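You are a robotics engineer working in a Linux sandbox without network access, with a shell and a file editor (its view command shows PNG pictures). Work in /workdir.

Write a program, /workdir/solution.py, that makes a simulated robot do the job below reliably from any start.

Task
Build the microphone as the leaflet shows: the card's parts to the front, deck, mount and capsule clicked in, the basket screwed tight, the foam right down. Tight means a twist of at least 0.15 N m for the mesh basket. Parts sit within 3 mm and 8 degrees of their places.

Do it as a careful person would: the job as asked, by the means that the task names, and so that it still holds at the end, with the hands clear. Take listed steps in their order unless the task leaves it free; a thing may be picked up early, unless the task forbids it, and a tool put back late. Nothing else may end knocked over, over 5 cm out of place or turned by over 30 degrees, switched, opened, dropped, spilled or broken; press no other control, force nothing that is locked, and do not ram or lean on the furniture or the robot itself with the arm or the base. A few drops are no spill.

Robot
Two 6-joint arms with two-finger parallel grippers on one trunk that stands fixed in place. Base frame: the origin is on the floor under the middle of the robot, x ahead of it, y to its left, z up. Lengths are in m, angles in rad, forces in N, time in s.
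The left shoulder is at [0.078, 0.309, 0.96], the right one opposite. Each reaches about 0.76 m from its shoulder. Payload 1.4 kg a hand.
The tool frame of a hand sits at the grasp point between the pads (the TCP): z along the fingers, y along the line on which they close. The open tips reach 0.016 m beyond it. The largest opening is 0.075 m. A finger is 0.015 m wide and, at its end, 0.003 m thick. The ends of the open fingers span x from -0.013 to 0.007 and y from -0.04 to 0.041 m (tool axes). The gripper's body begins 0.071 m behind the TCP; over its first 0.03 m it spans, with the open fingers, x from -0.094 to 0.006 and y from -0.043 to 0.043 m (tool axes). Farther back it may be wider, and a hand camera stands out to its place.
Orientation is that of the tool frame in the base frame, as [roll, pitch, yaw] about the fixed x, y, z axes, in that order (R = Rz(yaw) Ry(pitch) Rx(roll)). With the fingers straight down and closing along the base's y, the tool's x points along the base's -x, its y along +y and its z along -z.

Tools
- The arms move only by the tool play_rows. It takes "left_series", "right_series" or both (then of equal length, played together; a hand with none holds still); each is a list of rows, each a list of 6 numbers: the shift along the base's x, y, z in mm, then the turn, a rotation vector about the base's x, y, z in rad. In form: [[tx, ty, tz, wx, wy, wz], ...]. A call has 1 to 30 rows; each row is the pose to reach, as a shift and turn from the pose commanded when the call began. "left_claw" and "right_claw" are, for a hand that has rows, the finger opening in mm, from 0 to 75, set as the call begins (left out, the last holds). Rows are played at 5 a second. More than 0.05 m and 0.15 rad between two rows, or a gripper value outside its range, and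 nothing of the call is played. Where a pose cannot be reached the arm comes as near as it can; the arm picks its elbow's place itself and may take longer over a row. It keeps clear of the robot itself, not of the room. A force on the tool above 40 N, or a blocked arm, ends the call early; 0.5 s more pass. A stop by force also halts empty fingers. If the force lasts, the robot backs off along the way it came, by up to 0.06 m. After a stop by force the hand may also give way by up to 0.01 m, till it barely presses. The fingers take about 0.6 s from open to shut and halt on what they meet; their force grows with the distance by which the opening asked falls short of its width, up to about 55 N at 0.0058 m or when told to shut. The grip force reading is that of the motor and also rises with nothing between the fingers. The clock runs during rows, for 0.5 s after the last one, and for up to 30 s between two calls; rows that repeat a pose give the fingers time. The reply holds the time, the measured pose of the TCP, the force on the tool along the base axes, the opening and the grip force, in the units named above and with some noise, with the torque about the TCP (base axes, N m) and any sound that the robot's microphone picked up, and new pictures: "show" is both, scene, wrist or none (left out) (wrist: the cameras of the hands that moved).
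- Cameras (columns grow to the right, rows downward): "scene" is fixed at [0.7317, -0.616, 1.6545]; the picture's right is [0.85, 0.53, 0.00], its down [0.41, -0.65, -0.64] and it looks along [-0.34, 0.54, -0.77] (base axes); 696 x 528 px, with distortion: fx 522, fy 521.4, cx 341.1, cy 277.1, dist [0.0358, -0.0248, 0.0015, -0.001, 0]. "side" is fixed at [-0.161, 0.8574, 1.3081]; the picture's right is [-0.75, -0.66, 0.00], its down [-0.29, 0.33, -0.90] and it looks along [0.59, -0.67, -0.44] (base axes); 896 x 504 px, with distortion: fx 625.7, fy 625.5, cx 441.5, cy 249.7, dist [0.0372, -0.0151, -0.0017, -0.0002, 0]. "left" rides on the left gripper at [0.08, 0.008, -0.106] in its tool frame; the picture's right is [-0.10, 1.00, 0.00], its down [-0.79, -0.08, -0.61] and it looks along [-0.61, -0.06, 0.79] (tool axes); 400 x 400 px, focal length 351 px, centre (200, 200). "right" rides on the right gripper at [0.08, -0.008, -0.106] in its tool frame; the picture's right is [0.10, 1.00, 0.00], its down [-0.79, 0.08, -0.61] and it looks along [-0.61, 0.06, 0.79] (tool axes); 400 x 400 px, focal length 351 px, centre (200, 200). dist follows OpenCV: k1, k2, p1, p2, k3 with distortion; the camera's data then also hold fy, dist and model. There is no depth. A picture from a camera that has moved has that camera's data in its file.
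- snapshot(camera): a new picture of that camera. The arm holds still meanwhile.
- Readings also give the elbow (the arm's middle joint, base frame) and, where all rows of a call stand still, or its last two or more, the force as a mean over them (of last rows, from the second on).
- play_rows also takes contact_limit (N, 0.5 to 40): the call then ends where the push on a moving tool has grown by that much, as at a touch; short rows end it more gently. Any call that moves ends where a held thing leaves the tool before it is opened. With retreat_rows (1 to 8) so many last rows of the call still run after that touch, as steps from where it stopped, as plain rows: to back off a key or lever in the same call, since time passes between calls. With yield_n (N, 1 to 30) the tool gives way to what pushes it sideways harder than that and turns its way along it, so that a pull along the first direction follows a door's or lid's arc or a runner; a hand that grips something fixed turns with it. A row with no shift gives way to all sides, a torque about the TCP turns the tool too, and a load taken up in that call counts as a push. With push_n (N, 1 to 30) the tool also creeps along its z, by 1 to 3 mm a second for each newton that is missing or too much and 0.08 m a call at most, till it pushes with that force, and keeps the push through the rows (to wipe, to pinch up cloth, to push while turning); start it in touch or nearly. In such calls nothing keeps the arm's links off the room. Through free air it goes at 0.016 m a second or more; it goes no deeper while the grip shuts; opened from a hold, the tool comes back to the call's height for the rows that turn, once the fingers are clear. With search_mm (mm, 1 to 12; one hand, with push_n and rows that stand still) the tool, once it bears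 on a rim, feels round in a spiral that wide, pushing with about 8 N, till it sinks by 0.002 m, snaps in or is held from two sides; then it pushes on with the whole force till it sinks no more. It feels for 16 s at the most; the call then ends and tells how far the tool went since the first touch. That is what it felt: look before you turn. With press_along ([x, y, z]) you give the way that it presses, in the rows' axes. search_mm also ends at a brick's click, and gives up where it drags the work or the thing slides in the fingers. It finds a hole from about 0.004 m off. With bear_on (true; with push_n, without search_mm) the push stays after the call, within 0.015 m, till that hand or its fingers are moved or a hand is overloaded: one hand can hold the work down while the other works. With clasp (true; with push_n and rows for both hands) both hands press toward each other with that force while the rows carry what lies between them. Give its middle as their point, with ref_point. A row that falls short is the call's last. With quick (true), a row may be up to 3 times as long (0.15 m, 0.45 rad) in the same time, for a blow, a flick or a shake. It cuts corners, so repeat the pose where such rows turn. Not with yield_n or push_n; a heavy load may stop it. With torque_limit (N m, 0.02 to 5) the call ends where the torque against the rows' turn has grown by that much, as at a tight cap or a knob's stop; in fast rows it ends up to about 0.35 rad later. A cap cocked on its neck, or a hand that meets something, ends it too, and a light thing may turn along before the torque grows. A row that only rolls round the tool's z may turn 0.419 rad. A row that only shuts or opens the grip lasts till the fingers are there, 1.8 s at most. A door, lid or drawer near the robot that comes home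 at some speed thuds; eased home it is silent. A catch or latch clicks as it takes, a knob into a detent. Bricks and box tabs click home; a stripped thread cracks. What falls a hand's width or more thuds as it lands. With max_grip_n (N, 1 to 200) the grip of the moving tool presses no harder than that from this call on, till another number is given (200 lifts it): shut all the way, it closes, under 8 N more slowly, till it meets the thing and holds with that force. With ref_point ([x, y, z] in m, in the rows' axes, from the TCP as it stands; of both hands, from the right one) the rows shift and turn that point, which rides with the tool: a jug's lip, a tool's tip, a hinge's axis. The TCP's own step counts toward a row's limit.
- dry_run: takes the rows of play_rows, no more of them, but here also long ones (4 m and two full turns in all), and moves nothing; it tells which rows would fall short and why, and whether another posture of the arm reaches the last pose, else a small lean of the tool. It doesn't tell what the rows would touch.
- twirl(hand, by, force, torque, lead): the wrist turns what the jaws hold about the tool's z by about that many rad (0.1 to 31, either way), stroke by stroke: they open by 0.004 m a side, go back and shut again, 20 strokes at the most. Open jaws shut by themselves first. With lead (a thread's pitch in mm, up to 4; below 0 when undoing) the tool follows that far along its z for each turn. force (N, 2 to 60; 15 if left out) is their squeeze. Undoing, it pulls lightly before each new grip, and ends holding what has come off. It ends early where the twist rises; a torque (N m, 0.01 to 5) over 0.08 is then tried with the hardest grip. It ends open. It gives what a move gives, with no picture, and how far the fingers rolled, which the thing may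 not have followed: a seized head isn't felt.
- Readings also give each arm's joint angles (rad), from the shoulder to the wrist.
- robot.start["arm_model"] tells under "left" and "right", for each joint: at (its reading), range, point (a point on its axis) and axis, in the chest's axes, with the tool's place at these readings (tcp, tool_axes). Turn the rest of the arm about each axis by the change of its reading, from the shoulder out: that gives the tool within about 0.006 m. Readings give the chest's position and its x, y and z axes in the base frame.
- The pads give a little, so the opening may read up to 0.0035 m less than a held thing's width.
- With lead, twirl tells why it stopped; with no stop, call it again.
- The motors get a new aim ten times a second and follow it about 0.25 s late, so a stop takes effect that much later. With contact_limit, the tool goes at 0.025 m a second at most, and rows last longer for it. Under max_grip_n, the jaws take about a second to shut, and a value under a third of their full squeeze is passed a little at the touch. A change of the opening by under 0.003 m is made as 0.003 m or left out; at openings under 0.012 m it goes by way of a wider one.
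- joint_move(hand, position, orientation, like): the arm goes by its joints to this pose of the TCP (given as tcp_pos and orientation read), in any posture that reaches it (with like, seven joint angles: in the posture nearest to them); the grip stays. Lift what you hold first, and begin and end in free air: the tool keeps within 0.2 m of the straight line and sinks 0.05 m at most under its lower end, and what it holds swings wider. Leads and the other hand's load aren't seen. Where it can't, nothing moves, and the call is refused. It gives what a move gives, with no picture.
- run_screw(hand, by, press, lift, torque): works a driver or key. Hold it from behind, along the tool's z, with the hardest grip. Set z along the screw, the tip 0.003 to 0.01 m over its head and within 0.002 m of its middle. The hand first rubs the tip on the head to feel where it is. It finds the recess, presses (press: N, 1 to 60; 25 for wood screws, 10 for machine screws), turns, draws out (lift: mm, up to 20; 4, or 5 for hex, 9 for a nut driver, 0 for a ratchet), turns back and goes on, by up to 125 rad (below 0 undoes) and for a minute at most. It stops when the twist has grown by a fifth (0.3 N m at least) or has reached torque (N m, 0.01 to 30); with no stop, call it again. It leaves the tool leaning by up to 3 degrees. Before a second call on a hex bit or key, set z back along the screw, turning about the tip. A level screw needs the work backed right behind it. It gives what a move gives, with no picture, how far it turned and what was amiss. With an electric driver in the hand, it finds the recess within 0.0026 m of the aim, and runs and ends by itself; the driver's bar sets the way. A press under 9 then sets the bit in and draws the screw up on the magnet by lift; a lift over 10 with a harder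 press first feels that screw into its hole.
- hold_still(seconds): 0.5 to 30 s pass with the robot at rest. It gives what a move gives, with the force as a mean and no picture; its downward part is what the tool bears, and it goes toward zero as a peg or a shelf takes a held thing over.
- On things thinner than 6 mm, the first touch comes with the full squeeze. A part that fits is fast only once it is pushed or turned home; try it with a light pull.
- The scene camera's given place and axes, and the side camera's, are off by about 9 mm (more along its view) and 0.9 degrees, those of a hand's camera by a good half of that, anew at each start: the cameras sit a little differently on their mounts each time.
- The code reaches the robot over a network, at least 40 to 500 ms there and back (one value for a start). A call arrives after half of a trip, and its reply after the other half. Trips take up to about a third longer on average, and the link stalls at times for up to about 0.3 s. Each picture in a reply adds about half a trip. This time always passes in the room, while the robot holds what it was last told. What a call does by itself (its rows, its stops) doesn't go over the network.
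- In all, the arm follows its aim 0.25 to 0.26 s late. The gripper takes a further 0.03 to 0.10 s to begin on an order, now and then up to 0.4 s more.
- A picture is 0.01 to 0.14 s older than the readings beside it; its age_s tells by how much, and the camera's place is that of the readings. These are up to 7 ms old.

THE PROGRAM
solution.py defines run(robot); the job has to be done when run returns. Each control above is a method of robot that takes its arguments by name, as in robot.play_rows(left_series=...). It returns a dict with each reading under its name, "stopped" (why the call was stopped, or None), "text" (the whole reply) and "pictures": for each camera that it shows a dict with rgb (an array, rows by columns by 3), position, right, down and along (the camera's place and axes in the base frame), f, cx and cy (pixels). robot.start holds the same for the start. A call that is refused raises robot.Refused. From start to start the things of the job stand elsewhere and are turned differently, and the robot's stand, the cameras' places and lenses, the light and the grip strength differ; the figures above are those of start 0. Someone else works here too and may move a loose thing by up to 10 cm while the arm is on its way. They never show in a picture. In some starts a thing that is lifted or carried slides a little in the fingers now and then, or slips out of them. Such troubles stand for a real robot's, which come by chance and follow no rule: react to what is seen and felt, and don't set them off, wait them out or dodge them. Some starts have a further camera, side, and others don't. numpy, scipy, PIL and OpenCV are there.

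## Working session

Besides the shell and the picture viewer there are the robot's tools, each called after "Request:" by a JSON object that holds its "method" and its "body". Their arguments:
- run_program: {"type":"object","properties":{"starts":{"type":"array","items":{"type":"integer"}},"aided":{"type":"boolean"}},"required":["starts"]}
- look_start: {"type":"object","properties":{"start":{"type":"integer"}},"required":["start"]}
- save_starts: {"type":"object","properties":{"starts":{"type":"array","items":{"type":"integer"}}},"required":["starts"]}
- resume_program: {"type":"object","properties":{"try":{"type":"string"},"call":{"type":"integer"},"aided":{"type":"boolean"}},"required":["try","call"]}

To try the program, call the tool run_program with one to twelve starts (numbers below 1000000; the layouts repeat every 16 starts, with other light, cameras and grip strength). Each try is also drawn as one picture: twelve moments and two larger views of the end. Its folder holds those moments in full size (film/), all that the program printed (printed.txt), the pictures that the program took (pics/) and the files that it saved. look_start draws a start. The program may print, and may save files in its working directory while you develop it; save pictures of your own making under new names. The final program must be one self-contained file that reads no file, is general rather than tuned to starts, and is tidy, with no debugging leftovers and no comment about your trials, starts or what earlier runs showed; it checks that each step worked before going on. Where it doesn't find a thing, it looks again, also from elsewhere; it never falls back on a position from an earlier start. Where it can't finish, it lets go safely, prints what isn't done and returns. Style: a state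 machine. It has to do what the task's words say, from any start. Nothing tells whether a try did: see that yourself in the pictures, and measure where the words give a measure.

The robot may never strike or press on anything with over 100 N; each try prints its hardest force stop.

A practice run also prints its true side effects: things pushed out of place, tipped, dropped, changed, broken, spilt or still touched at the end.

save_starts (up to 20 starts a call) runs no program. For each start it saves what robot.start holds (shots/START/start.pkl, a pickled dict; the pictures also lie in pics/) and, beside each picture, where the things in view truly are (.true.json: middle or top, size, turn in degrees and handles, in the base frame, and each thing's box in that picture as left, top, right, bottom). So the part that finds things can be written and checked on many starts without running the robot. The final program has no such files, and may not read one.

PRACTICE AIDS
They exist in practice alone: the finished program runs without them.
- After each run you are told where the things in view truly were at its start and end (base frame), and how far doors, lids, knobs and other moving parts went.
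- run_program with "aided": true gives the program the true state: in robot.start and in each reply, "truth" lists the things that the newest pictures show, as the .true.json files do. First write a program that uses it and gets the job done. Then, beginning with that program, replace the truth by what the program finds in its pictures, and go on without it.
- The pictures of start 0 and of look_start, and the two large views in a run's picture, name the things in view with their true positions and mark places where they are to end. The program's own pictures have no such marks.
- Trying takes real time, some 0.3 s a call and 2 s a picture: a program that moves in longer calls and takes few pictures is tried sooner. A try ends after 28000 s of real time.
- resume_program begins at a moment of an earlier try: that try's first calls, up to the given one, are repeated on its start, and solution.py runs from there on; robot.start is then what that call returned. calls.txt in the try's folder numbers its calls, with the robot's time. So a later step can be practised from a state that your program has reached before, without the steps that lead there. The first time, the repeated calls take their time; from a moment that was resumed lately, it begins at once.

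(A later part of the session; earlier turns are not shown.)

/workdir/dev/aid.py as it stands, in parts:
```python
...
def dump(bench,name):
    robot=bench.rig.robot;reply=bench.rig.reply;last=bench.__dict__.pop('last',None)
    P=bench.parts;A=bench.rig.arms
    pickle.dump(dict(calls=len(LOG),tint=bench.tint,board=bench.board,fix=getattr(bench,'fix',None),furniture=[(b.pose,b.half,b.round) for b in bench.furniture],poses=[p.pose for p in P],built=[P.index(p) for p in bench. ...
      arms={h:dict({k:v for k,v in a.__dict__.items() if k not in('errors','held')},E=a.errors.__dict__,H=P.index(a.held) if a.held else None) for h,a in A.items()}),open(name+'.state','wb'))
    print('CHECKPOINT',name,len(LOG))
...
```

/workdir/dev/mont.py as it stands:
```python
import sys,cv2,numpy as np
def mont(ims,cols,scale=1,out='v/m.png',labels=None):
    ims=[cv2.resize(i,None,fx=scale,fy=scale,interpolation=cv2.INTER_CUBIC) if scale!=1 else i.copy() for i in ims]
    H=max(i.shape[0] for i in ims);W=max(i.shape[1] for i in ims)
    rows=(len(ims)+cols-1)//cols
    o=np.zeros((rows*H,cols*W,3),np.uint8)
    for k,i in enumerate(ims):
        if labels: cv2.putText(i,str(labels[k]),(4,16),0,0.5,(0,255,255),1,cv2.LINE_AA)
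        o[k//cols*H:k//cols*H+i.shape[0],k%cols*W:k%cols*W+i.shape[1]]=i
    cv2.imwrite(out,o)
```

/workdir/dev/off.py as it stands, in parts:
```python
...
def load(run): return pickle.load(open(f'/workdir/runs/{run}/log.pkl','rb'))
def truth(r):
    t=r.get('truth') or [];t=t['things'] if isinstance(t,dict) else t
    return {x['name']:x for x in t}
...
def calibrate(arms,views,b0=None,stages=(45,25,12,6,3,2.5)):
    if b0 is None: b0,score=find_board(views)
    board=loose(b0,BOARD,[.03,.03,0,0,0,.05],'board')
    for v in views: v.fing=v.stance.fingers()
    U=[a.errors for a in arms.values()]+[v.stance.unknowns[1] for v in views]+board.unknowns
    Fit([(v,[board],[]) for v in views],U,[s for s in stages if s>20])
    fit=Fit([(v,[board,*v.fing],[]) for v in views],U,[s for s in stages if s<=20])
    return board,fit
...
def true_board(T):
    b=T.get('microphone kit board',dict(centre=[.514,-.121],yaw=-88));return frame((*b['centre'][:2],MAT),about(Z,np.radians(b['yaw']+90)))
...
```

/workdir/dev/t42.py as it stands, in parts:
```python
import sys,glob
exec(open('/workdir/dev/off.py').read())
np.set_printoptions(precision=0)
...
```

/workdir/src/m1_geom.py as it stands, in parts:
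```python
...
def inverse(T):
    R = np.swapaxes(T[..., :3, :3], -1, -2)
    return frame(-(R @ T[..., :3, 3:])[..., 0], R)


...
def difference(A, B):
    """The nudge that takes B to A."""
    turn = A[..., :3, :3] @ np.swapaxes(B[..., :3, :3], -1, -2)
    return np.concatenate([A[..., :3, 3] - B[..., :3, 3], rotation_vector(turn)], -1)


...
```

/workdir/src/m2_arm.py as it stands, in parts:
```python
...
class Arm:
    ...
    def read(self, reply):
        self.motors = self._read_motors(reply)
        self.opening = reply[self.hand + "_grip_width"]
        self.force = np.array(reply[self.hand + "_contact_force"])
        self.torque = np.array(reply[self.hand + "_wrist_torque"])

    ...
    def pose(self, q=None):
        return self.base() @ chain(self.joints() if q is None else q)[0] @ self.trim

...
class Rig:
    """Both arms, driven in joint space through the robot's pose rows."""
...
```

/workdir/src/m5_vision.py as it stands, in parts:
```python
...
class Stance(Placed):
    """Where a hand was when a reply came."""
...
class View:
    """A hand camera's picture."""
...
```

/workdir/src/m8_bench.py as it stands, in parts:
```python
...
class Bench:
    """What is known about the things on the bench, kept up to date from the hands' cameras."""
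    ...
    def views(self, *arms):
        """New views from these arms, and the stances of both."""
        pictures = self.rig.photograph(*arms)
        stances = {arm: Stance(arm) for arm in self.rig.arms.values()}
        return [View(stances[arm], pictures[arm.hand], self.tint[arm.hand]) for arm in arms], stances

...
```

```bash
cd /workdir && cat dev/off.py dev/fing.py dev/replay.py dev/trace.py dev/sum.py; grep -n "LEAFLET" -A6 src/m6_parts.py | head -40
```

```text
"""Offline helpers: load the modules and logged runs."""
import glob,pickle,sys,time,os
for _f in sorted(glob.glob('/workdir/src/m*.py')): exec(compile(open(_f).read(),_f,'exec'))
sys.path.insert(0,'/workdir/dev')
from mont import mont
np.set_printoptions(precision=1,suppress=True,linewidth=190)
SURVEYS=[f'009_start{i}' for i in range(8)]+[f'010_start{i}' for i in range(24,32)]
def load(run): return pickle.load(open(f'/workdir/runs/{run}/log.pkl','rb'))
def truth(r):
    t=r.get('truth') or [];t=t['things'] if isinstance(t,dict) else t
    return {x['name']:x for x in t}
def alltruth(d):
    T=truth(d['start'])
    for l in d['log']: T.update(truth(l['reply']))
    return T
TINT=np.array([116.,93,97])
def replay(d,tags=None):
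    """Arms and the views of a logged run."""
    arms={h:Arm(h,d['start']) for h in HANDS};views=[]
    for i,l in enumerate(d['log']):
        r=l['reply']
        if not r.get('pictures') or (tags and l['tag'] not in tags): continue
        st={}
        for h,a in arms.items():
            a.read(r)
            st[h]=Stance(a)
        for h,p in r['pictures'].items():
            v=View(st[h],p,TINT);v.tag=l['tag'];v.index=i;v.truth=truth(r);v.stances=st;views.append(v)
    return arms,views
def draw(view,things,hiding=(),scale=2,box=None,gamma=.7,colour=(0,255,0)):
    im=cv2.resize((255*(view.rgb[...,::-1]/255.)**gamma).astype(np.uint8),None,fx=scale,fy=scale,interpolation=cv2.INTER_CUBIC)
    sc=scene_in(view,[*things,*hiding])
    for n,t in enumerate(things):
        for tr in (trace_edges(view,t,sc,n,2.5),trace_grid(view,t,sc,n,2.5) if t.shape is BOARD else None):
            if tr is None: continue
            loc=transform(sc[n][1],tr.points);ok=tr.support(loc,1.).max(1)>.12
            for p,o in zip(view.project(loc),ok): cv2.circle(im,tuple(np.round(((p+.5)*scale-.5)*4).astype(int)),3,colour if o else (255,0,255),-1,cv2.LINE_AA,2)
    if box is not None:
        c,half=box;im=cv2.copyMakeBorder(im,*[400*scale]*4,cv2.BORDER_CONSTANT);u,v=(np.clip(np.round(c),-200,600).astype(int)+400)*scale;im=im[v-half*scale:v+half*scale,u-half*scale:u+half*scale]
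    return cv2.rotate(im,cv2.ROTATE_180)
def calibrate(arms,views,b0=None,stages=(45,25,12,6,3,2.5)):
    if b0 is None: b0,score=find_board(views)
    board=loose(b0,BOARD,[.03,.03,0,0,0,.05],'board')
    for v in views: v.fing=v.stance.fingers()
    U=[a.errors for a in arms.values()]+[v.stance.unknowns[1] for v in views]+board.unknowns
    Fit([(v,[board],[]) for v in views],U,[s for s in stages if s>20])
    fit=Fit([(v,[board,*v.fing],[]) for v in views],U,[s for s in stages if s<=20])
    return board,fit
from scipy.spatial import cKDTree
def shape_system(fit,make,params,width=.7,delta=.03):
    """Information and pull for shape parameters (mm), with the poses eliminated. make(params)->{thing name: shape}."""
    keys=list(params);base=make(params);trees=[]
    feat=lambda P,T:np.c_[P,np.abs(T)*.003]
    for k in keys:
        sh=make({**params,k:params[k]+delta});t={}
        for n,s in sh.items():
            P=np.vstack([x.points for x in s]);T=np.vstack([x.tangents for x in s]);P0=np.vstack([x.points for x in base[n]]);T0=np.vstack([x.tangents for x in base[n]])
            j=cKDTree(feat(P,T)).query(feat(P0,T0))[1];D=P[j]-P0;D-=T0*(D*T0).sum(1)[:,None];D/=delta;D[norm(D)>.004]=0
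            t[n]=D
        trees.append(t)
    tree={n:cKDTree(np.vstack([x.points for x in s])) for n,s in base.items()}
    m=len(keys);n=len(fit.z);H=np.zeros((n+m,n+m));H[:n,:n]=np.eye(n);g=np.r_[fit.z,np.zeros(m)]
    for tr,(w,e,slope,rows) in zip(fit.traces,fit.equations(width)):
        S=np.zeros((len(w),m));key=getattr(tr.thing,'key',tr.thing.name)
        if key in base:
            dd,j=tree[key].query(tr.points);sl=slope@tr.thing.pose()[:3,:3]
            S=np.array([(t[key][j]*sl).sum(1)*(dd<1e-6) for t in trees]).T
        A=np.c_[rows,S];H+=A.T@(A*w[:,None]);g+=A.T@(w*e)
    K=np.linalg.solve(H[:n,:n],H[:n,n:]).T
    return H[n:,n:]-K@H[:n,n:],g[n:]-K@g[:n]
SHAPES={'microphone foot':FOOT,'circuit card':CARD,'body tube':TUBE,'capsule deck':DECK,'capsule mount':MOUNT,'microphone capsule':CAPSULE,'mesh basket':BASKET,'foam hood':FOAM}
def true_pose(t,fix=np.eye(4),flip=1):
    h=t['size'][2];R=about(Z,np.radians(t['yaw']))@about(X,flip*np.radians(t['tilt']))
    return fix@frame(t['centre'],R)@frame((0,.0057*(t['name']=='circuit card'),-h/2))
def true_board(T):
    b=T.get('microphone kit board',dict(centre=[.514,-.121],yaw=-88));return frame((*b['centre'][:2],MAT),about(Z,np.radians(b['yaw']+90)))
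class Flat(View):
    """A cached view with a fixed camera."""
    def __init__(s,c,i,tint=TINT):
        s.focal=c['f'][i];s.centre=np.array([199.5,199.5]);s.rgb=c['rgb'][i];s.camera=fixed(c['cams'][i],None);s.hand=c['hands'][i];s.tag=c['tags'][i]
        s.fing=[fixed(c['tools'][i]@frame(Y*k*c['opening'][i]/2),FINGERS[k],'finger') for k in FINGERS];s.fingers=s.fing;s.balance(tint)
def cached(run): return pickle.load(open(f'/workdir/cache/{run}.pkl','rb'))
def true_things(c):
    return [fixed(c['board'],BOARD,'board'),fixed(c['board']@frame(RACK_PLACE),RACK,'rack'),fixed(c['board']@frame(HOLDER_PLACE),HOLDER,'holder')]+[fixed(true_pose(c['T'][n],c['fix']),s,n) for n,s in SHAPES.items()]+[fixed(true_leaflet(c),LEAFLET,'leaflet')]
def true_leaflet(c):
    lf=c['T']['microphone leaflet'];return c['fix']@frame((*lf['centre'][:2],TABLE),about(Z,np.radians(lf['yaw']+90)))
def labels(v,things,step=2):
    u,w=np.meshgrid(np.arange(0,400,step),np.arange(0,LOWEST_ROW,step));px=np.c_[u.ravel(),w.ravel()]
    d,t,m,n=cast(v.rays(px),scene_in(v,things));return d.reshape(u.shape),t.reshape(u.shape),m.reshape(u.shape)
def flat_views(c):
    V=[Flat(c,i) for i in range(len(c['rgb']))]
    if 'tint' in c:
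        for v in V: v.balance(c['tint'][v.hand])
    return V
"""finger calibration check on logged runs: fing.py RUN..."""
exec(open('/workdir/dev/replay.py').read().split("if __name__")[0])
def survey_views(run):
    d=pickle.load(open(f'/workdir/runs/{run}/log.pkl','rb'))
    class R: start=d['start']
    rig=Rig(R);bench=Bench(rig);views=[]
    for l in d['log'][:40]:
        r=l['reply']
        for a in rig.arms.values(): a.read(r)
        for h,p in (r.get('pictures') or {}).items():
            if len(views)<12: views.append(View(Stance(rig.arms[h]),p,bench.tint[h]))
    return bench,views
def report(bench,fit,views):
    s=''
    for h,a in bench.rig.arms.items():
        own=[v for v in views if v.stance.arm is a]
        s+=f" {h[0]} {a.errors.value[12:15]*1e3}{a.errors.value[15:18]*1e3} "+' '.join(f'{np.mean([fit.agreement(v.fingers[k])[0] for v in own]):.2f}' for k in (0,1))
    return s
if __name__=='__main__' and sys.argv[0].endswith('fing.py'):
  for run in sys.argv[1:]:
    bench,views=survey_views(run);fit,agr=bench.calibrate(views);print(run,f'{agr:.2f}',report(bench,fit,views),flush=True)

"""usage: replay.py RUN [STATEFILE]: feeds a logged run's replies to the current code (as long as its calls are the same)."""
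import glob,pickle,sys,os
for _f in sorted(glob.glob('/workdir/src/m*.py')): exec(compile(open(_f).read(),_f,'exec'))
os.makedirs('/tmp/rp',exist_ok=True);os.chdir('/tmp/rp')
exec(compile(open('/workdir/dev/trace.py').read(),'trace','exec'))
class Diverged(BaseException): pass
class Replay:
    class Refused(Exception): pass
    def __init__(s,run,state=None,strict=True):
        s.d=pickle.load(open(f'/workdir/runs/{run}/log.pkl','rb'));s.n=0 if state is None else state['calls']-s.d['base'];s.strict=strict
        s.start=s.d['log'][s.n-1]['reply'] if s.n else s.d['start']
    def __getattr__(s,name):
        def f(**k):
            if s.n>=len(s.d['log']): raise Diverged('end')
            l=s.d['log'][s.n];s.n+=1
            if l['name']!=name or set(k)!=set(l['args']) or s.strict and any(np.shape(k[x])!=np.shape(l['args'][x]) for x in k): raise Diverged(s.n+s.d['base'])
            return l['reply']
        return f
def state_of(run,name): return pickle.load(open(glob.glob(f'/workdir/runs/{run}/c{name}*.state')[0],'rb'))
def job_at(run,name,strict=True):
    s=state_of(run,name);job=JOB[0]=Job(Replay(run,s,strict));return job,restore(job,s)
def play(job,state):
    try: job.run(state)
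    except Diverged as e: print('diverged',e)
if __name__=='__main__' and len(sys.argv)>1 and sys.argv[0].endswith('replay.py'):
    if len(sys.argv)>2: play(*job_at(sys.argv[1],sys.argv[2]))
    else: JOB[0]=Job(Replay(sys.argv[1]));play(JOB[0],State.SURVEY)
    print(open('/tmp/rp/trace.txt').read())


import pickle, time, traceback, sys
np.set_printoptions(precision=1, suppress=True, linewidth=190)
EX = []; LOG = []; BASE = [0]; TRUE = {}; JOB = [None]; DRAW = [True]
_out = open('trace.txt', 'w')
class Stop(Exception): pass
def tr(*a): print(BASE[0] + len(LOG), *a, file=_out, flush=True)
NAMES={'foot':'microphone foot','card':'circuit card','tube':'body tube','deck':'capsule deck','mount':'capsule mount','capsule':'microphone capsule','basket':'mesh basket','foam':'foam hood'}
def truth(r):
    t = r.get('truth') or []
    t = t['things'] if isinstance(t, dict) else t
    return {x['name']: x for x in t}
_call = Rig.call
def _logged(self, control, **arguments):
    r = _call(self, control, **arguments)
    LOG.append(dict(name=control, args=arguments, reply=r))
    if r['stopped']: tr('STOP', r['stopped'])
    if 'out of reach' in r['text']: tr('OUT', r['text'][r['text'].find('out of reach'):][:160].split('\n')[0])
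    if r.get('heard'): tr('HEARD', r['heard'])
    for n, t in truth(r).items():
        if n in TRUE and norm(np.array(t['centre']) - TRUE[n]['centre']) > .002 and not (JOB[0] and JOB[0].to_do and NAMES[JOB[0].part.name] == n and (JOB[0].bench.holder(JOB[0].part) or JOB[0].part.is_guided())):
            tr('MOVED', n, (np.array(t['centre']) - TRUE[n]['centre']) * 1e3)
        TRUE[n] = t
    return r
Rig.call = _logged
def true_rel(rig, part):
    T = truth(rig.reply); n = NAMES[part.name]
    if n not in T or NAMES['foot'] not in TRUE: return ''
    a, b = T[n], TRUE[NAMES['foot']]
    return f"TRUE xy{(np.array(a['centre']) - b['centre'])[:2] * 1e3} z{a['foot_top_z'][0] * 1e3 - 769:.0f} yaw{wrapped(a['yaw'] - b['yaw'], 360):.0f} tilt{a['tilt']:.0f}"
_Fit = Fit.__init__; LAST = [None]
def _fit(self, sights, *a): self.sights = sights; _Fit(self, sights, *a)
_apply = Fit.apply
def _applied(self): _apply(self); LAST[0] = self, self.sights
Fit.apply = _applied
Fit.__init__ = _fit
def draw_last(name):
    fit, sights = LAST[0]; ims = []
    for view, _, _ in sights:
        im = cv2.resize((255 * (view.rgb[..., ::-1] / 255.) ** .7).astype(np.uint8), None, fx=2, fy=2, interpolation=cv2.INTER_CUBIC)
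        for t in fit.traces:
            if t.view is view:
                loc = transform(inverse(view.camera.pose()) @ t.thing.pose(), t.points); ok = t.support(loc, 1.).max(1) > .12
                for p, o in zip(view.project(loc), ok): cv2.circle(im, tuple(np.round(((p + .5) * 2 - .5) * 4).astype(int).tolist()), 3, (0, 255, 0) if o else (255, 0, 255), -1, cv2.LINE_AA, 2)
        ims.append(cv2.rotate(im[:640], cv2.ROTATE_180))
    cv2.imwrite(name, np.hstack(ims), [1, 90])
_examine = Bench.examine
def _drawn(self, arms, parts, spreads=None, stages=FROM_AFAR, trials=()):
    p = parts[0]; arm = self.holder(p); before = arm.grip if arm else p.pose
    r = _examine(self, arms, parts, spreads, stages, trials)
    if DRAW[0]: draw_last(f'ex{BASE[0] + len(LOG):04d}.jpg')
    SH = {id(q.shape): q.name for q in self.parts}; SH.update({id(FINGERS[1]): 'f+', id(FINGERS[-1]): 'f-', id(BOARD): 'BOARD', id(RACK): 'RACK', id(HOLDER): 'HOLDER', id(LEAFLET): 'LEAFLET'})
    EX.append(dict(call=BASE[0] + len(LOG), part=p.name, held=bool(arm), q={k.name: tuple(v) for k, v in r.items()}, true=truth(self.rig.reply), views=[dict(hand=v.stance.arm.hand, camera=v.camera.pose(), tint=self.tint[v.stance.arm.hand],
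        matched=[(SH[id(t.shape)], t.pose()) for t in m], hiding=[(SH[id(t.shape)], t.pose()) for t in h]) for v, m, h in LAST[0][1]]))
    d = difference(arm.grip if arm else p.pose, before) * [1e3, 1e3, 1e3, 57.3, 57.3, 57.3]; s = ''
    if p.base and p.base in self.built:
        pose = arm.pose() @ arm.grip if arm else p.pose; L = inverse(p.home()) @ p.likest(pose, p.home())
        if norm(L[:2, 3]) < .02: s = f'off{L[:3, 3] * 1e3}{rotation_vector(L[:3, :3]) * 57.3} ' + true_rel(self.rig, p)
    tr('  ex', 'T' * bool(len(trials)), p.name, ' '.join(f'{a * 100:.0f}/{c * 100:.0f}/{n}' for a, n, c in r.values()), f'd{d}', s)
    return r
Bench.examine = _drawn
def wrap(cls, name, show):
    f = getattr(cls, name)
    def g(self, *a, **k):
        r = f(self, *a, **k); s = show(self, r, *a, **k)
        if s: tr(s)
        return r
    setattr(cls, name, g)
def _found(self, r, part, *a):
    t = TRUE.get(NAMES[part.name]); c = transform(r.pose, part.shape.centre)
    return f'  find {part.name} agr{r.agreement:.2f} odds{r.odds / max(r.size, 1):.2f} n{r.size:.0f} at{c * 1e3} up{r.pose[:3, 2] * 10}' + (f" err{(c - t['centre']) * 1e3}" if t else '')
wrap(Finder, 'find', _found)
wrap(Finder, 'find_leaflet', lambda s, r, b: f'  leaflet {r.agreement:.2f} {r.pose[:3, 3] * 1e3}')
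wrap(Evidence, 'darkness', lambda s, r, m, p: f'  marks {r}' if len(r) == 2 else '')
wrap(Bench, 'calibrate', lambda s, r, v: f'  calibrate {r[1]:.2f} {s.board[:3, 3] * 1e3}')
wrap(Fitter, 'press', lambda s, r, arm, f: f'    press {f:.0f} h{s.height(arm) * 1e3 if arm.held else 0:.1f}')
wrap(Fitter, 'sink', lambda s, r, arm, f: f'    sink {f * 1e3:.0f} h{s.height(arm) * 1e3:.1f}')
wrap(Fitter, 'lower', lambda s, r, arm, f: f'    lower {f * 1e3:.0f} h{s.height(arm) * 1e3:.1f}')
SEEN = [3]
def _stroked(s, r, arm, length):
    tw = s.shortfalls[SEEN[0]:]; SEEN[0] = len(s.shortfalls); T = truth(s.rig.reply); d = T.get('capsule deck')
    return f'    stroke {s.turned:.1f} {r} ' + ' '.join(f'{t * 1e3:.0f}' for t in tw) + (f" deck{wrapped(d['yaw'] - TRUE['microphone foot']['yaw'], 180):.0f}" if d else '')
wrap(Screwer, 'stroke', _stroked)
wrap(Hands, 'take', lambda s, r, part, m: f'  taken w{m.arm.opening * 1e3:.1f}/{m.width * 1e3:.1f} dev{difference(inverse(m.arm.grip), m.hold)[:3] * 1e3}')
wrap(Job, 'after', lambda s, r, st, t: f'TROUBLE {t}')
def _chosen(s, r):
    m = s.move
    if r is State.TAKE: return f'  move {m.arm.hand} cost{m.cost:.1f} w{m.width * 1e3:.0f} lean{np.degrees(lean(m.hold)):.0f} through={m.through} goal={None if m.goal is None else (m.goal[:3, 3] * 1e3, m.goal[:3, 2] * 10)}'
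wrap(Job, 'choose', _chosen)
def snapshot_of(job, state):
    b = job.bench; P = b.parts; ix = lambda L: [P.index(p) for p in L]
    plain = lambda o, skip: {k: v for k, v in o.__dict__.items() if k not in skip}
    return dict(calls=BASE[0] + len(LOG), state=state, tint=b.tint, board=b.board, leaflet=b.leaflet, furniture=[(x.pose, x.half, x.round) for x in b.furniture], poses=[p.pose for p in P],
                pen=[p.holds.penalties for p in P], built=ix(b.built), lost=ix(b.lost), to_do=ix(job.to_do), sounds=job.rig.sounds, job=plain(job, ('robot', 'rig', 'bench', 'hands', 'scout', 'fitter', 'screwer', 'to_do', 'move', 'arms') + STATES),
                move=job.move and tuple(job.move._replace(arm=job.move.arm.hand)), true=TRUE, failures=b.failures,
                arms={h: dict(plain(a, ('errors', 'held')), E=a.errors.__dict__, H=P.index(a.held) if a.held else None) for h, a in job.rig.arms.items()})
STATES = tuple(s.value for s in State)
def restore(job, s):
    b = job.bench; P = b.parts; A = job.rig.arms; BASE[0] = s['calls']; TRUE.update(s['true']); b.failures = s.get('failures', [])
    b.tint, b.board, b.leaflet = s['tint'], s['board'], s['leaflet']; b.furniture = [Block(*x) for x in s['furniture']]
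    b.built, b.lost, job.to_do = ([P[i] for i in s[k]] for k in ('built', 'lost', 'to_do')); job.rig.sounds = s['sounds']; job.__dict__.update(s['job'])
    for p, T, pen in zip(P, s['poses'], s['pen']):
        p.pose = T
        if len(pen) == len(p.holds.penalties): p.holds.penalties[:] = pen
    job.move = s['move'] and Transfer(*s['move'])._replace(arm=A[s['move'][1]])
    for h, a in A.items():
        d = dict(s['arms'][h]); a.errors.__dict__.update(d.pop('E')); k = d.pop('H'); a.held = None if k is None else P[k]; a.__dict__.update(d)
    return State(s['state'])
def _state(name):
    f = getattr(Job, name)
    def g(self):
        tr(name.upper(), self.part.name if self.to_do else '', f"t{self.rig.reply['clock']:.0f}")
        if DRAW[0] and name not in ('next_part', 'survey'): pickle.dump(snapshot_of(self, name), open(f'c{BASE[0] + len(LOG):04d}_{name}.state', 'wb'))
        return f(self)
    setattr(Job, name, g)
for _n in STATES: _state(_n)
_arm_init = Arm.__init__
def _init(self, hand, reply):
    _arm_init(self, hand, reply if hand in (reply.get('pictures') or {}) else dict(reply, pictures={hand: dict(position=ORIGIN, right=X, down=Y, along=Z)}))
Arm.__init__ = _init
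def run(robot):
    job = JOB[0] = Job(robot); TRUE.update(truth(robot.start))
    try:
        job.run(*([restore(job, STATE)] if STATE else []))
    except Stop:
        pass
    except Exception:
        tr(traceback.format_exc()); print('CRASH', traceback.format_exc()[-150:])
    finally:
        pickle.dump(EX, open('ex.pkl', 'wb'))
        if DRAW[0]: pickle.dump(dict(start=robot.start, log=LOG, base=BASE[0]), open('log.pkl', 'wb'))
"""usage: sum.py RUN...: one condensed paragraph per try"""
import sys,re,glob
for pat in sys.argv[1:]:
  for f in sorted(glob.glob(f'/workdir/runs/{pat}*/trace.txt')):
    out=[];last=None;cur=None
    for l in open(f):
        w=l.split()
        if len(w)<2 or not w[0].isdigit(): out.append(l.strip()[:150]);continue
        n,k=w[0],w[1]
        if k=='CHOOSE' and w[2]!=cur: cur=w[2];out.append(f'\n  {n} {cur}:')
        elif k=='move': out.append(f"{w[2][0]}{w[5][4:]}w{w[4][1:]}{'>mat' if 'goal=(' in l else '' if 'through=True' in l else '*'}")
        elif k=='HEARD': out.append(f"<{n} {' '.join(w[2:])}>")
        elif k in('TROUBLE','STOP','OUT','MOVED'): out.append(f"[{n} {k} {' '.join(w[2:])[:70]}]")
        elif k=='stroke': out.append(f'TIGHT({w[2]}: '+' '.join(w[-6:])+')' if w[3]=='True' else 's')
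        elif k=='press' and int(w[2])>10: out.append(f'p{w[2]}')
        elif k=='sink' and float(w[3][1:])>float(w[2])+3.6: out.append(f'rim({n})')
        elif k in('PUSH_HOME','GIVE_UP'): out.append(k.lower())
        elif k=='find' and cur: out.append(f"find({w[2]} {w[3]} {l[l.find('err'):].strip()})")
        elif k=='find' and (float(w[3][3:])<.62): out.append(f"find({w[2]} {w[3]} {l[l.find('err'):].strip()})")
        elif k=='ex' and w[2]=='T' and 'TRUE' in l and cur==w[3] and last=='CHECK': out.append('='+re.sub(r' +',' ',l[l.find('TRUE')+5:].strip()))
        if k.isupper() and k not in('HEARD','MOVED','STOP','OUT'): last=k
    print(f.split('/')[-2],n,' '.join(out))
```

```bash
cd /workdir && cat dev/mkcache.py dev/t31.py; ls cache; ls runs/04[34]*/log.pkl runs/038*/log.pkl runs/030*/log.pkl; grep -n "LEAFLET" -A8 src/m4_shapes.py; du -sh runs; df -h /workdir | tail -1
```

```text
exec(open('dev/off.py').read())
class R: pass
def mk(run):
    d=load(run);arms,V=replay(d);r=R();r.start=d['start'];rig=Rig(r);rig.arms=arms;b=Bench(rig);fit,ag=b.calibrate(V);T=alltruth(d);B=true_board(T)
    c=dict(rgb=[v.rgb for v in V],f=[v.focal for v in V],cams=[v.camera.pose() for v in V],hands=[v.stance.arm.hand for v in V],tags=[v.tag for v in V],tools=[v.stance.pose() for v in V],opening=[v.stance.opening for v in V],board=b.board,T=T,fix=b.board@inverse(B),tint=b.tint)
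    pickle.dump(c,open(f'cache/{run}.pkl','wb'));print(run[-2:],np.round(difference(b.board,B)[[0,1,5]]*1e3).astype(int).tolist(),round(ag,2),end='; ')
if __name__=='__main__':
    for run in SURVEYS[int(sys.argv[1])::2]: mk(run)
exec(open('dev/off.py').read())
PO=pickle.load(open('cache/poses.pkl','rb'));NAME=dict(zip(SHAPES.values(),SHAPES))
def err(part,pose,true):
    d=norm(transform(pose,part.shape.centre)-transform(true,part.shape.centre))*1e3
    if len(part.turns)>2: a=np.degrees(np.arccos(np.clip((true@part.turns)[:,:3,2]@pose[:3,2],-1,1))).min()
    else: a=np.degrees(np.arccos(np.clip((np.einsum('ij,tij->t',pose[:3,:3],(true@part.turns)[:,:3,:3])-1)/2,-1,1))).min()
    return d,a
QUIET=os.environ.get('Q')
def detect(k,verbose=()):
    run=SURVEYS[k];c=cached(run);V=flat_views(c);th=true_things(c);B=c['board'];t=time.time()
    F=Finder(V,th[:3]+th[-1:],[brick(100,280,(-50,0)).moved(B)]);P={p.name:p for p in kit()};out=[];FOUND={}
    nests=dict(card=[B@frame(RACK_PLACE,about(Z,a)) for a in ACROSS_WIDTH],capsule=[B@frame(HOLDER_PLACE+Z*.0035,about(Z,np.pi/2))])
    for n in 'foam tube foot card basket deck capsule mount'.split():
        p=P[n];s=F.find(p,B[:2,3]-(.16,.42),B[:2,3]+(.13,.42),np.array(nests.get(n,())));true=PO[run][NAME[p.shape]];d,a=err(p,s.pose,true)
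        out.append(f"{n[:4]}{'!!' if d>3 or a>6 else ''} {d:.0f},{a:.0f}({s.odds/s.size:.1f},{s.agreement:.2f})")
        if n=='basket' or p.name in('foam','tube'): out[-1]=out[-1].replace('!!','')+f"{'!!' if d>3 or s.agreement<.68 else ''}"
        if n in verbose:
            print(k,n,*[f"\n   {np.round(err(p,o.pose,true))} odds {o.odds:.0f} size {o.size:.0f} ag {o.agreement:.2f}" for o in F.options+[F.refine(p.shape,true,IN_NEST)]])
        FOUND[n]=s.pose;F.accept(p.shape,s.pose)
    FOUND['dev']=[(b.pose,b.half,b.round) for b in F.devices(B)];FOUND['leaflet']=th[-1].pose()
    pickle.dump(FOUND,open(f'cache/found{k}.pkl','wb'))
    if QUIET: out=[o for o in out if '!!' in o]
    print(k,' '.join(out),round(time.time()-t),flush=True)
if __name__=='__main__':
    for k in eval(sys.argv[1]): detect(k,sys.argv[2:])
004_start0.pkl
004_start3.pkl
009_start0.pkl
009_start1.pkl
009_start2.pkl
009_start3.pkl
009_start4.pkl
009_start5.pkl
009_start6.pkl
009_start7.pkl
010_start24.pkl
010_start25.pkl
010_start26.pkl
010_start27.pkl
010_start28.pkl
010_start29.pkl
010_start30.pkl
010_start31.pkl
col_024_start11.pkl
colours.pkl
found0.pkl
found1.pkl
found10.pkl
found11.pkl
found12.pkl
found13.pkl
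found14.pkl
found15.pkl
found2.pkl
found3.pkl
found4.pkl
found5.pkl
found6.pkl
found7.pkl
found8.pkl
found9.pkl
poses.pkl
runs/030_start2/log.pkl
runs/030_start3/log.pkl
runs/030_start4/log.pkl
runs/030_start8/log.pkl
runs/038_start2/log.pkl
runs/038_start3/log.pkl
runs/038_start4/log.pkl
runs/038_start8/log.pkl
runs/043_start0/log.pkl
runs/043_start5/log.pkl
runs/043_start6/log.pkl
runs/043_start8/log.pkl
runs/044_start33/log.pkl
runs/044_start39/log.pkl
runs/044_start45/log.pkl
runs/044_start46/log.pkl
runs/044_start47/log.pkl
runs/044_start5/log.pkl
126:LEAFLET = Shape(cuboid("paper", 96.5, 210, (0, 1.5), 0.006), sheet([(-96.5, 1.5), (-95, 1.5), (56.5, 265), (55, 265)], 210),
127-                *(sheet([(-95, 1.5), (86, 1.5), (24.5, 210)], (y - 1, y + 1)) for y in (-126, 126)))
128-
129-# A part's frame sits in the middle of its bottom, with z up and its front toward -y.
130-FOOT = Shape(drum("black", 56, 2, 12, sides=64), lathed("black", [(56, 12), (52, 16)], sides=64), drum("steel", 11, 16, 27),
131-             lathed("steel", [(12.5, 27), (22.5, 40)]), drum("steel", 23, 40, 48), drum("steel", 20.3, 48, 53),
132-             *(cuboid("brass", (13.5 * a, 18.4 * a), 4.4, (53, 128)) for a in (-1, 1)),
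133-             cuboid("label", 20.2, (-46.1, -25.8), (15, 16.3)))
134-CARD = Shape(cuboid("green", 16, 1.2, (0, 66)), cuboid("steel", 9, (-12.2, -1.2), (12, 26)),
2.5G	runs
/dev/vda        252G  4.2G   77G   6% /
```

```bash
cd /workdir && cat src/m5_vision.py
```

```text
# ----------------------------------------------------------------------------- pictures

LOWEST_ROW = 316
WOBBLE = np.r_[[0.0006] * 3, [0.002] * 3]


class Placed:
    """Something with a shape whose pose follows from unknowns."""

    def __init__(self, place, unknowns=(), shape=None, name=""):
        self.place, self.unknowns, self.shape, self.name = place, list(unknowns), shape, name

    def pose(self):
        return self.place(*(u.value for u in self.unknowns))

    def linearised(self, columns, size):
        """The pose, and its twist about the room's origin for each standardised unknown in columns."""
        pose, twists = self.pose(), np.zeros((6, size))
        for k, unknown in enumerate(self.unknowns):
            if unknown in columns:
                values = [u.value for u in self.unknowns]
                values[k] = unknown.value + unknown.root.T * 1e-3
                change = difference(self.place(*values), pose) * 1e3
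                change[:, :3] += np.cross(pose[:3, 3], change[:, 3:])
                twists[:, columns[unknown]] += change.T
        return pose, twists


def fixed(pose, shape, name=""):
    return Placed(lambda: pose, (), shape, name)


def loose(pose, shape, spread, name="", pivot=ORIGIN):
    """A thing near a pose, free to shift and to turn about its pivot by the spreads, in the room's axes."""
    middle = pose @ frame(pivot)
    return Placed(lambda x: nudged(middle, x) @ frame(-pivot), [Unknown(np.maximum(spread, 1e-6))], shape, name)


class Stance(Placed):
    """Where a hand was when a reply came."""

    def __init__(self, arm):
        motors = arm.motors

        def place(errors, wobble):
            return arm.base(errors) @ chain(bent_joints(motors, errors))[0] @ small_motion(wobble)

        super().__init__(place, [arm.errors, Unknown(WOBBLE)])
        self.arm, self.opening = arm, arm.opening

    def carrying(self, local, unknowns=(), shape=None, name=""):
        """Something that rides on this hand; local gives its pose in the tool frame."""
        count = len(self.unknowns)
        return Placed(lambda *v: self.place(*v[:count]) @ local(*v[count:]), [*self.unknowns, *unknowns], shape, name)

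    def fingers(self):
        return [self.carrying(lambda s=side: frame(Y * s * self.opening / 2), (), FINGERS[side], "finger")
                for side in FINGERS]


class View:
    """A hand camera's picture."""

    def __init__(self, stance, picture, tint):
        self.stance, self.focal = stance, picture["f"]
        self.centre = np.array([picture["cx"], picture["cy"]]) - 0.5
        self.camera = stance.carrying(stance.arm.camera_seat, [stance.arm.errors])
        self.rgb, self.fingers = picture["rgb"], stance.fingers()
        self.balance(tint)

    def balance(self, tint):
        """Take colours against the one that the mat has in this camera."""
        self.image = cv2.GaussianBlur(self.rgb / np.float32(tint), (0, 0), 0.55)
        soft = cv2.GaussianBlur(self.image, (0, 0), 0.6) + np.float32(0.06)
        light = np.log(soft.mean(2))
        contrast = np.sqrt(cv2.blur((light - cv2.blur(light, (7, 7))) ** 2, (5, 5)))
        self.colours = np.dstack([np.log(soft[..., 0] / soft[..., 1]), np.log(soft[..., 2] / soft[..., 1]),
                                  light, contrast])
        self._misfits = {}

    def misfit(self, material, shaded):
        """How many spreads, squared, each pixel's colour lies from a material's, which may be in the shade."""
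        if (material, shaded) not in self._misfits:
            middle, spread = np.float32(COLOURS[MATERIALS[material]])[:, :3]
            error, shade = (self.colours[..., :3] - middle) / spread, SHADE / spread
            depth = shaded * np.clip(error @ shade / (shade @ shade + 1.5), 0, 1.2)
            self._misfits[material, shaded] = ((error - depth[..., None] * shade) ** 2).sum(2) + 1.5 * depth ** 2
        return self._misfits[material, shaded]

    def likeness(self, materials, pixels, shaded=False):
        """How well the pixels in each row suit that row's material, from 0 to 1."""
        result = np.ones(pixels.shape[:-1], np.float32)
        for material in set(materials) - {0}:
            rows = materials == material
            result[rows] = 1 / (1 + (read_pixels(self.misfit(material, shaded), pixels[rows]) / 7) ** 2)
        return result

    def project(self, local):
        return local[..., :2] / np.maximum(local[..., 2:], 1e-3) * self.focal + self.centre

    def rays(self, pixels):
        return np.concatenate([(pixels - self.centre) / self.focal, np.ones(pixels.shape[:-1] + (1,))], -1)

    def shows(self, pixels, border=3):
        return (pixels > border).all(-1) & (pixels[..., 0] < 399 - border) & (pixels[..., 1] < LOWEST_ROW)


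def read_pixels(image, pixels):
    pixels = pixels.astype(np.float32)
    return cv2.remap(image, pixels[..., 0], pixels[..., 1], cv2.INTER_LINEAR, borderMode=cv2.BORDER_REPLICATE)


def passing(directions, centre, radius):
    """Which rays from the camera pass through a ball."""
    return np.nonzero(centre @ centre - np.maximum(directions @ centre, 0) ** 2 <= radius ** 2)[0]


def cast(rays, scene):
    """Depth, thing number, material and normal at which rays from the camera first meet a scene of (shape, pose)."""
    depth, thing = np.full(len(rays), np.inf), np.full(len(rays), -1)
    material, normal = np.zeros(len(rays), int), np.zeros((len(rays), 3))
    directions = unit(rays)
    for number, (shape, pose) in enumerate(scene):
        R, place = pose[:3, :3], pose[:3, 3]
        within = passing(directions, R @ shape.centre + place, shape.radius)
        for solid in shape.solids if len(within) else ():
            near = within[passing(directions[within], R @ solid.centre + place, solid.radius)]
            if len(near):
                reach, normals = solid.hit(-place @ R, rays[near] @ R)
                first = reach < depth[near]
                near = near[first]
                depth[near], thing[near], material[near] = reach[first], number, solid.material
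                normal[near] = normals[first] @ R.T
    return depth, thing, material, normal


class Traces:
    """Points of one thing in one view, each with the places across its edge where the picture has a like edge."""

    def __init__(self, view, thing, points, across, places, weights):
        self.view, self.thing = view, thing
        self.points, self.across, self.places, self.weights = points, across, places, weights

    def errors(self, local):
        return (self.view.project(local) * self.across).sum(1)[:, None] - self.places

    def support(self, local, width):
        return self.weights * np.exp(-0.5 * (self.errors(local) / width) ** 2)


def strongest_peaks(profiles, offsets, weights, count):
    """Offsets and weights of the weightiest local maxima in each row of profiles."""
    before, middle, after = profiles[:, :-2], profiles[:, 1:-1], profiles[:, 2:]
    weights = weights[:, 1:-1] * ((middle > before) & (middle >= after))
    places = offsets[1:-1] + (offsets[1] - offsets[0]) / 2 * (before - after) / np.minimum(before + after - 2 * middle, -1e-9)
    best = np.argsort(-weights, 1)[:, :count]
    return np.take_along_axis(places, best, 1), np.take_along_axis(weights, best, 1)


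def image_directions(view, local, tangents):
    pixels = view.project(local)
    along = unit(view.project(local + tangents * 1e-4) - pixels)
    return pixels, along, along[:, ::-1] * [-1, 1]


def trace_edges(view, thing, scene, number, reach):
    """Match the visible edges of the scene's thing with this number, up to reach pixels away."""
    shape, pose = scene[number]
    if not len(passing(Z[None], transform(pose, shape.centre), shape.radius + 0.63 * norm(transform(pose, shape.centre)))):
        return None
    solids = shape.solids[:1] if shape is BOARD else shape.solids
    points, tangents = map(np.vstack, zip(*(solid.outline(inverse(pose)[:3, 3]) for solid in solids)))
    local = transform(pose, points)
    pixels, along, across = image_directions(view, local, tangents @ pose[:3, :3].T)
    keep = np.nonzero(view.shows(pixels) & (local[:, 2] > 0.03))[0]
    if len(keep) < 3:
        return None
    keep = keep[cast(view.rays(pixels[keep]), scene)[0] > local[keep, 2] - 0.0004]
    cells = np.c_[np.round(pixels[keep] / 3), np.round(heading(along[keep]) % np.pi)]
    keep = keep[np.unique(cells, True, axis=0)[1]]
    one, two = (cast(view.rays(pixels[keep] + across[keep] * s), scene) for s in (-1.2, 1.2))
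    plain = (one[1] == two[1]) & (one[2] == two[2])
    worth = np.where(plain, 0.4 * (norm(one[3] - two[3]) > 0.5), 1.0) * ((one[1] == number) | (two[1] == number))
    if shape is BOARD:
        worth *= (one[1] == number) & (two[1] == number)
    keep, sides, worth = keep[worth > 0], (one[2][worth > 0], two[2][worth > 0]), worth[worth > 0]
    if len(keep) < 3:
        return None
    pixels, along, across = pixels[keep], along[keep], across[keep]
    step = 0.5 if reach < 10 else 1.0
    offsets = np.arange(-reach, reach + 0.1, step)
    line = pixels[:, None] + across[:, None] * offsets[:, None]

    def strip(shift):
        return sum(read_pixels(view.image, line + (across * shift + along * t)[:, None]) for t in (-1.5, 0, 1.5)) / 3

    low, high = strip(-0.6), strip(0.6)
    change = norm(high - low)
    strength = change / (norm(high + low) / 2 + 0.5)
    weights = strength ** 2 / (strength ** 2 + 0.05 ** 2) * view.shows(line, 1) * worth[:, None]
    for side, shift in zip(sides, (-2, 2)):
        weights = weights * (0.05 + 0.95 * view.likeness(side, line + across[:, None] * shift, shape is not BOARD))
    places, weights = strongest_peaks(change, offsets, weights, 4)
    return Traces(view, thing, points[keep], across, places + (pixels * across).sum(1)[:, None], weights)


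def trace_grid(view, board, scene, number, reach):
    """Match the faint lines that are printed on the mat."""
    lengthwise = [(i * MAT_GRID[0], y, 0, 0, 1, 0) for i in (-1, 0, 1) for y in (np.arange(-10, 10) + 0.5) * MAT_GRID[1] / 2]
    crosswise = [(x, j * MAT_GRID[1], 0, 1, 0, 0) for j in range(-5, 6) for x in (np.arange(-4, 4) + 0.5) * MAT_GRID[0] / 2]
    points, tangents = np.hsplit(np.array(lengthwise + crosswise), 2)
    pose = scene[number][1]
    local = transform(pose, points)
    pixels, along, across = image_directions(view, local, tangents @ pose[:3, :3].T)
    keep = view.shows(pixels, 12) & (local[:, 2] > 0.03) & (local[:, 2] < 0.45)
    keep[keep] = cast(view.rays(pixels[keep]), scene)[1] == number
    if keep.sum() < 3:
        return None
    pixels, along, across = pixels[keep], along[keep], across[keep]
    offsets = np.arange(-reach - 3, reach + 3.1, 0.5)
    line = pixels[:, None] + across[:, None] * offsets[:, None]
    light = np.array([read_pixels(view.image, line + along[:, None] * t).mean(2) for t in range(-8, 9)])
    even = (light.max((0, 2)) < 1.35 * light.min((0, 2))) & (view.likeness(np.ones(len(line), int), line).min(1) > 0.4)
    profile = np.log(light.mean(0) + 1e-3)
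    ridge = profile[:, 4:-4] - np.maximum(profile[:, :-8], profile[:, 8:])
    weights = np.clip(ridge / 0.02, 0, 1) ** 2 * even[:, None]
    places, weights = strongest_peaks(profile[:, 4:-4], offsets[4:-4], weights, 2)
    return Traces(view, board, points[keep], across, places + (pixels * across).sum(1)[:, None], weights)


def trace_rim(view, board, scene, number, reach):
    """Match the mat's outline by where its colour ends, which works from far off."""
    corners = np.array([(-1, -1, 0), (-1, 1, 0), (1, 1, 0), (1, -1, 0), (-1, -1, 0)]) * np.r_[MAT_HALF, 0]
    sides = [(np.linspace(a, b, 32)[1:-1], np.tile(unit(b - a), (30, 1))) for a, b in zip(corners, corners[1:])]
    points, tangents = map(np.vstack, zip(*sides))
    pose = scene[number][1]
    local = transform(pose, points)
    pixels, _, across = image_directions(view, local, tangents @ pose[:3, :3].T)
    across *= np.sign(((view.project(transform(pose, points * 0.99)) - pixels) * across).sum(1))[:, None]
    offsets = np.linspace(-reach, reach, 61)
    line = pixels[:, None] + across[:, None] * offsets[:, None]
    mat, table, wood = (view.likeness(np.full(len(line), MATERIALS.index(name)), line) for name in ("mat", "table", "wood"))
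    outside = np.cumsum((np.maximum(table, wood) - mat) * view.shows(line, 1) * (local[:, 2:] > 0.05), 1)
    contrast = np.minimum(outside, outside - outside[:, -1:])
    places, weights = strongest_peaks(outside, offsets + reach / 60, np.clip(contrast / 4, 0, 1) ** 2, 1)
    return Traces(view, board, points, across, places + (pixels * across).sum(1)[:, None], weights)


def scene_in(view, things):
    to_camera = inverse(view.camera.pose())
    return [(thing.shape, to_camera @ thing.pose()) for thing in things]


class Fit:
    """Adjusts unknowns until the edges of things lie on the edges in the pictures.

    sights lists (view, things to match, things that only hide); stages lists how far to look, in pixels.
    """

    def __init__(self, sights, unknowns, stages):
        self.unknowns = list(dict.fromkeys(unknowns))
        ends = np.cumsum([len(u.mean) for u in self.unknowns])
        self.columns = {u: slice(end - len(u.mean), end) for u, end in zip(self.unknowns, ends)}
        self.z = np.concatenate([np.linalg.solve(u.root, u.value - u.mean) for u in self.unknowns])
        for reach in stages:
            self.traces = []
            for view, matched, hiding in sights:
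                scene = scene_in(view, [*matched, *hiding])
                for number, thing in enumerate(matched):
                    tracer = trace_rim if thing.shape is BOARD and reach > 20 else trace_edges
                    self.traces.append(tracer(view, thing, scene, number, reach))
                    if thing.shape is BOARD and reach < 7:
                        self.traces.append(trace_grid(view, thing, scene, number, reach))
            self.traces = [t for t in self.traces if t is not None]
            for width in np.maximum(reach * np.array([0.5, 0.35, 0.25, 0.2]), 0.6):
                self._improve(width)

    def equations(self, width):
        """For each trace: its points' weights and errors, and how the errors change with the points and the unknowns."""
        linear = {}
        for trace in self.traces:
            for item in (trace.view.camera, trace.thing):
                if item not in linear:
                    linear[item] = item.linearised(self.columns, len(self.z))
            (camera, camera_twists), (pose, twists) = linear[trace.view.camera], linear[trace.thing]
            points = transform(pose, trace.points)
            local = transform(inverse(camera), points)
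            support = trace.support(local, width)
            total = support.sum(1) + 1e-9
            error = (support * trace.errors(local)).sum(1) / total
            weight = total / (total + 0.15) / (3 * width ** 2)
            weight /= 1 + weight.sum() * width ** 2 / 60
            slope = np.c_[trace.across, -(trace.across * local[:, :2]).sum(1) / local[:, 2]]
            slope = slope * (trace.view.focal / local[:, 2:]) @ camera[:3, :3].T
            yield weight, error, slope, np.c_[slope, np.cross(points, slope)] @ (twists - camera_twists)

    def _improve(self, width):
        self.information, pull = np.eye(len(self.z)), self.z.copy()
        for weight, error, _, rows in self.equations(width):
            self.information += rows.T @ (rows * weight[:, None])
            pull += rows.T @ (weight * error)
        self.z -= np.linalg.solve(self.information, pull)
        self.apply()

    def apply(self):
        for unknown, columns in self.columns.items():
            unknown.value = unknown.mean + unknown.root @ self.z[columns]

    def agreement(self, thing, view=None):
        """The share of a thing's edge points that found their edge, and their number."""
        found = [t.support(transform(inverse(t.view.camera.pose()) @ thing.pose(), t.points), 1.0).max(1) > 0.12
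                 for t in self.traces if t.thing is thing and view in (None, t.view)]
        found = np.concatenate(found + [np.zeros(0)])
        return found.sum() / max(len(found), 1), len(found)

    def learn(self, *unknowns):
        """Let the result be the new belief about these unknowns."""
        covariance = np.linalg.inv(self.information)
        for unknown in unknowns:
            columns = self.columns[unknown]
            unknown.mean = unknown.value.copy()
            unknown.root = unknown.root @ np.linalg.cholesky(covariance[columns, columns])


def find_board(views):
    """A rough pose of the mat, from the ground that has its colour."""
    xs, ys = np.arange(0.15, 0.8, 0.005), np.arange(-0.7, 0.6, 0.005)
    x, y = grid(xs, ys)
    votes = np.zeros(len(x))
    for view in views:
        local = transform(inverse(view.camera.pose()), np.c_[x, y, np.full(len(x), MAT)])
        pixels = view.project(local)
        seen = np.nonzero(view.shows(pixels) & (local[:, 2] > 0.05) & (local[:, 2] < 0.8))[0]
        seen = seen[cast(view.rays(pixels[seen]), scene_in(view, view.fingers))[1] < 0]
        mat, table = (view.likeness(np.full(len(seen), MATERIALS.index(name)), pixels[seen, None])[:, 0]
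                      for name in ("mat", "table"))
        votes[seen] += 1.0 * (mat > 0.6) - (table > 0.6) - 0.1
    votes = np.float32(votes.reshape(len(xs), len(ys)))
    best = []
    for yaw in np.radians(np.arange(-12, 13, 2)):
        a, b = grid(np.arange(-36, 37) * 0.005, np.arange(-64, 65) * 0.005)
        inside = (np.abs(np.c_[a, b] @ about(Z, yaw)[:2, :2]) < MAT_HALF).all(1)
        score = cv2.filter2D(votes, -1, np.float32(inside.reshape(73, 129)), borderType=cv2.BORDER_CONSTANT)
        best.append((score.max(), yaw, score.argmax()))
    _, yaw, k = max(best)
    return frame((x[k], y[k], MAT), about(Z, yaw))
```

```bash
cd /workdir && cat > dev/mkcache2.py <<'EOF'
"""caches of the surveys of whole tries: mkcache2.py RUN[:first]..."""
exec(open('/workdir/dev/off.py').read())
def survey_views(run,first=0):
    d=load(run)
    class R: start=d['start']
    rig=Rig(R);bench=Bench(rig);views=[];T=truth(d['start'])
    for l in d['log'][first:first+40]:
        r=l['reply']
        for a in rig.arms.values(): a.read(r)
        for h,p in (r.get('pictures') or {}).items():
            if len(views)<12: views.append(View(Stance(rig.arms[h]),p,bench.tint[h]));T.update(truth(r))
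    return bench,views,T
def mk(name):
    run,_,first=name.partition(':');b,V,T=survey_views(run,int(first or 0));fit,ag=b.calibrate(V);B=true_board(T)
    c=dict(rgb=[v.rgb for v in V],f=[v.focal for v in V],cams=[v.camera.pose() for v in V],hands=[v.stance.arm.hand for v in V],tags=['survey']*len(V),tools=[v.stance.pose() for v in V],opening=[v.stance.opening for v in V],board=b.board,T=T,fix=b.board@inverse(B),tint=b.tint)
    pickle.dump(c,open(f'/workdir/cache/{name.replace(":","_")}.pkl','wb'));print(name,np.round(difference(b.board,B)[[0,1,5]]*1e3).astype(int).tolist(),round(ag,2),flush=True)
if __name__=='__main__' and sys.argv[0].endswith('mkcache2.py'):
    for run in sys.argv[1:]: mk(run)
EOF
export OMP_NUM_THREADS=1
(python3 dev/mkcache2.py 030_start2 030_start3 030_start4 030_start8 038_start2 038_start3 038_start4 038_start8 044_start39 044_start39:34 &
python3 dev/mkcache2.py 043_start0 043_start5 043_start6 043_start8 044_start33 044_start45 044_start46 044_start47 044_start5; wait)
```

```text
043_start0 [-9, -1, 2] 0.66
030_start2 [-10, 1, 3] 0.71
043_start5 [7, -2, -3] 0.65
030_start3 [-5, -5, -15] 0.71
043_start6 [-10, 2, 1] 0.64
030_start4 [18, 2, -1] 0.62
043_start8 [-5, -9, -15] 0.7
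030_start8 [-6, -8, -12] 0.69
044_start33 [-1, 5, 15] 0.64
038_start2 [-8, 0, -2] 0.66
044_start45 [4, 1, 9] 0.67
038_start3 [-6, -5, -14] 0.7
044_start46 [-7, 0, 5] 0.7
038_start4 [18, 2, -4] 0.52
044_start47 [-1, -12, -16] 0.65
038_start8 [-5, -8, -13] 0.69
044_start5 [6, -2, -3] 0.65
044_start39 [-9, 8, 20] 0.39
044_start39:34 [-7, 6, 16] 0.64
```

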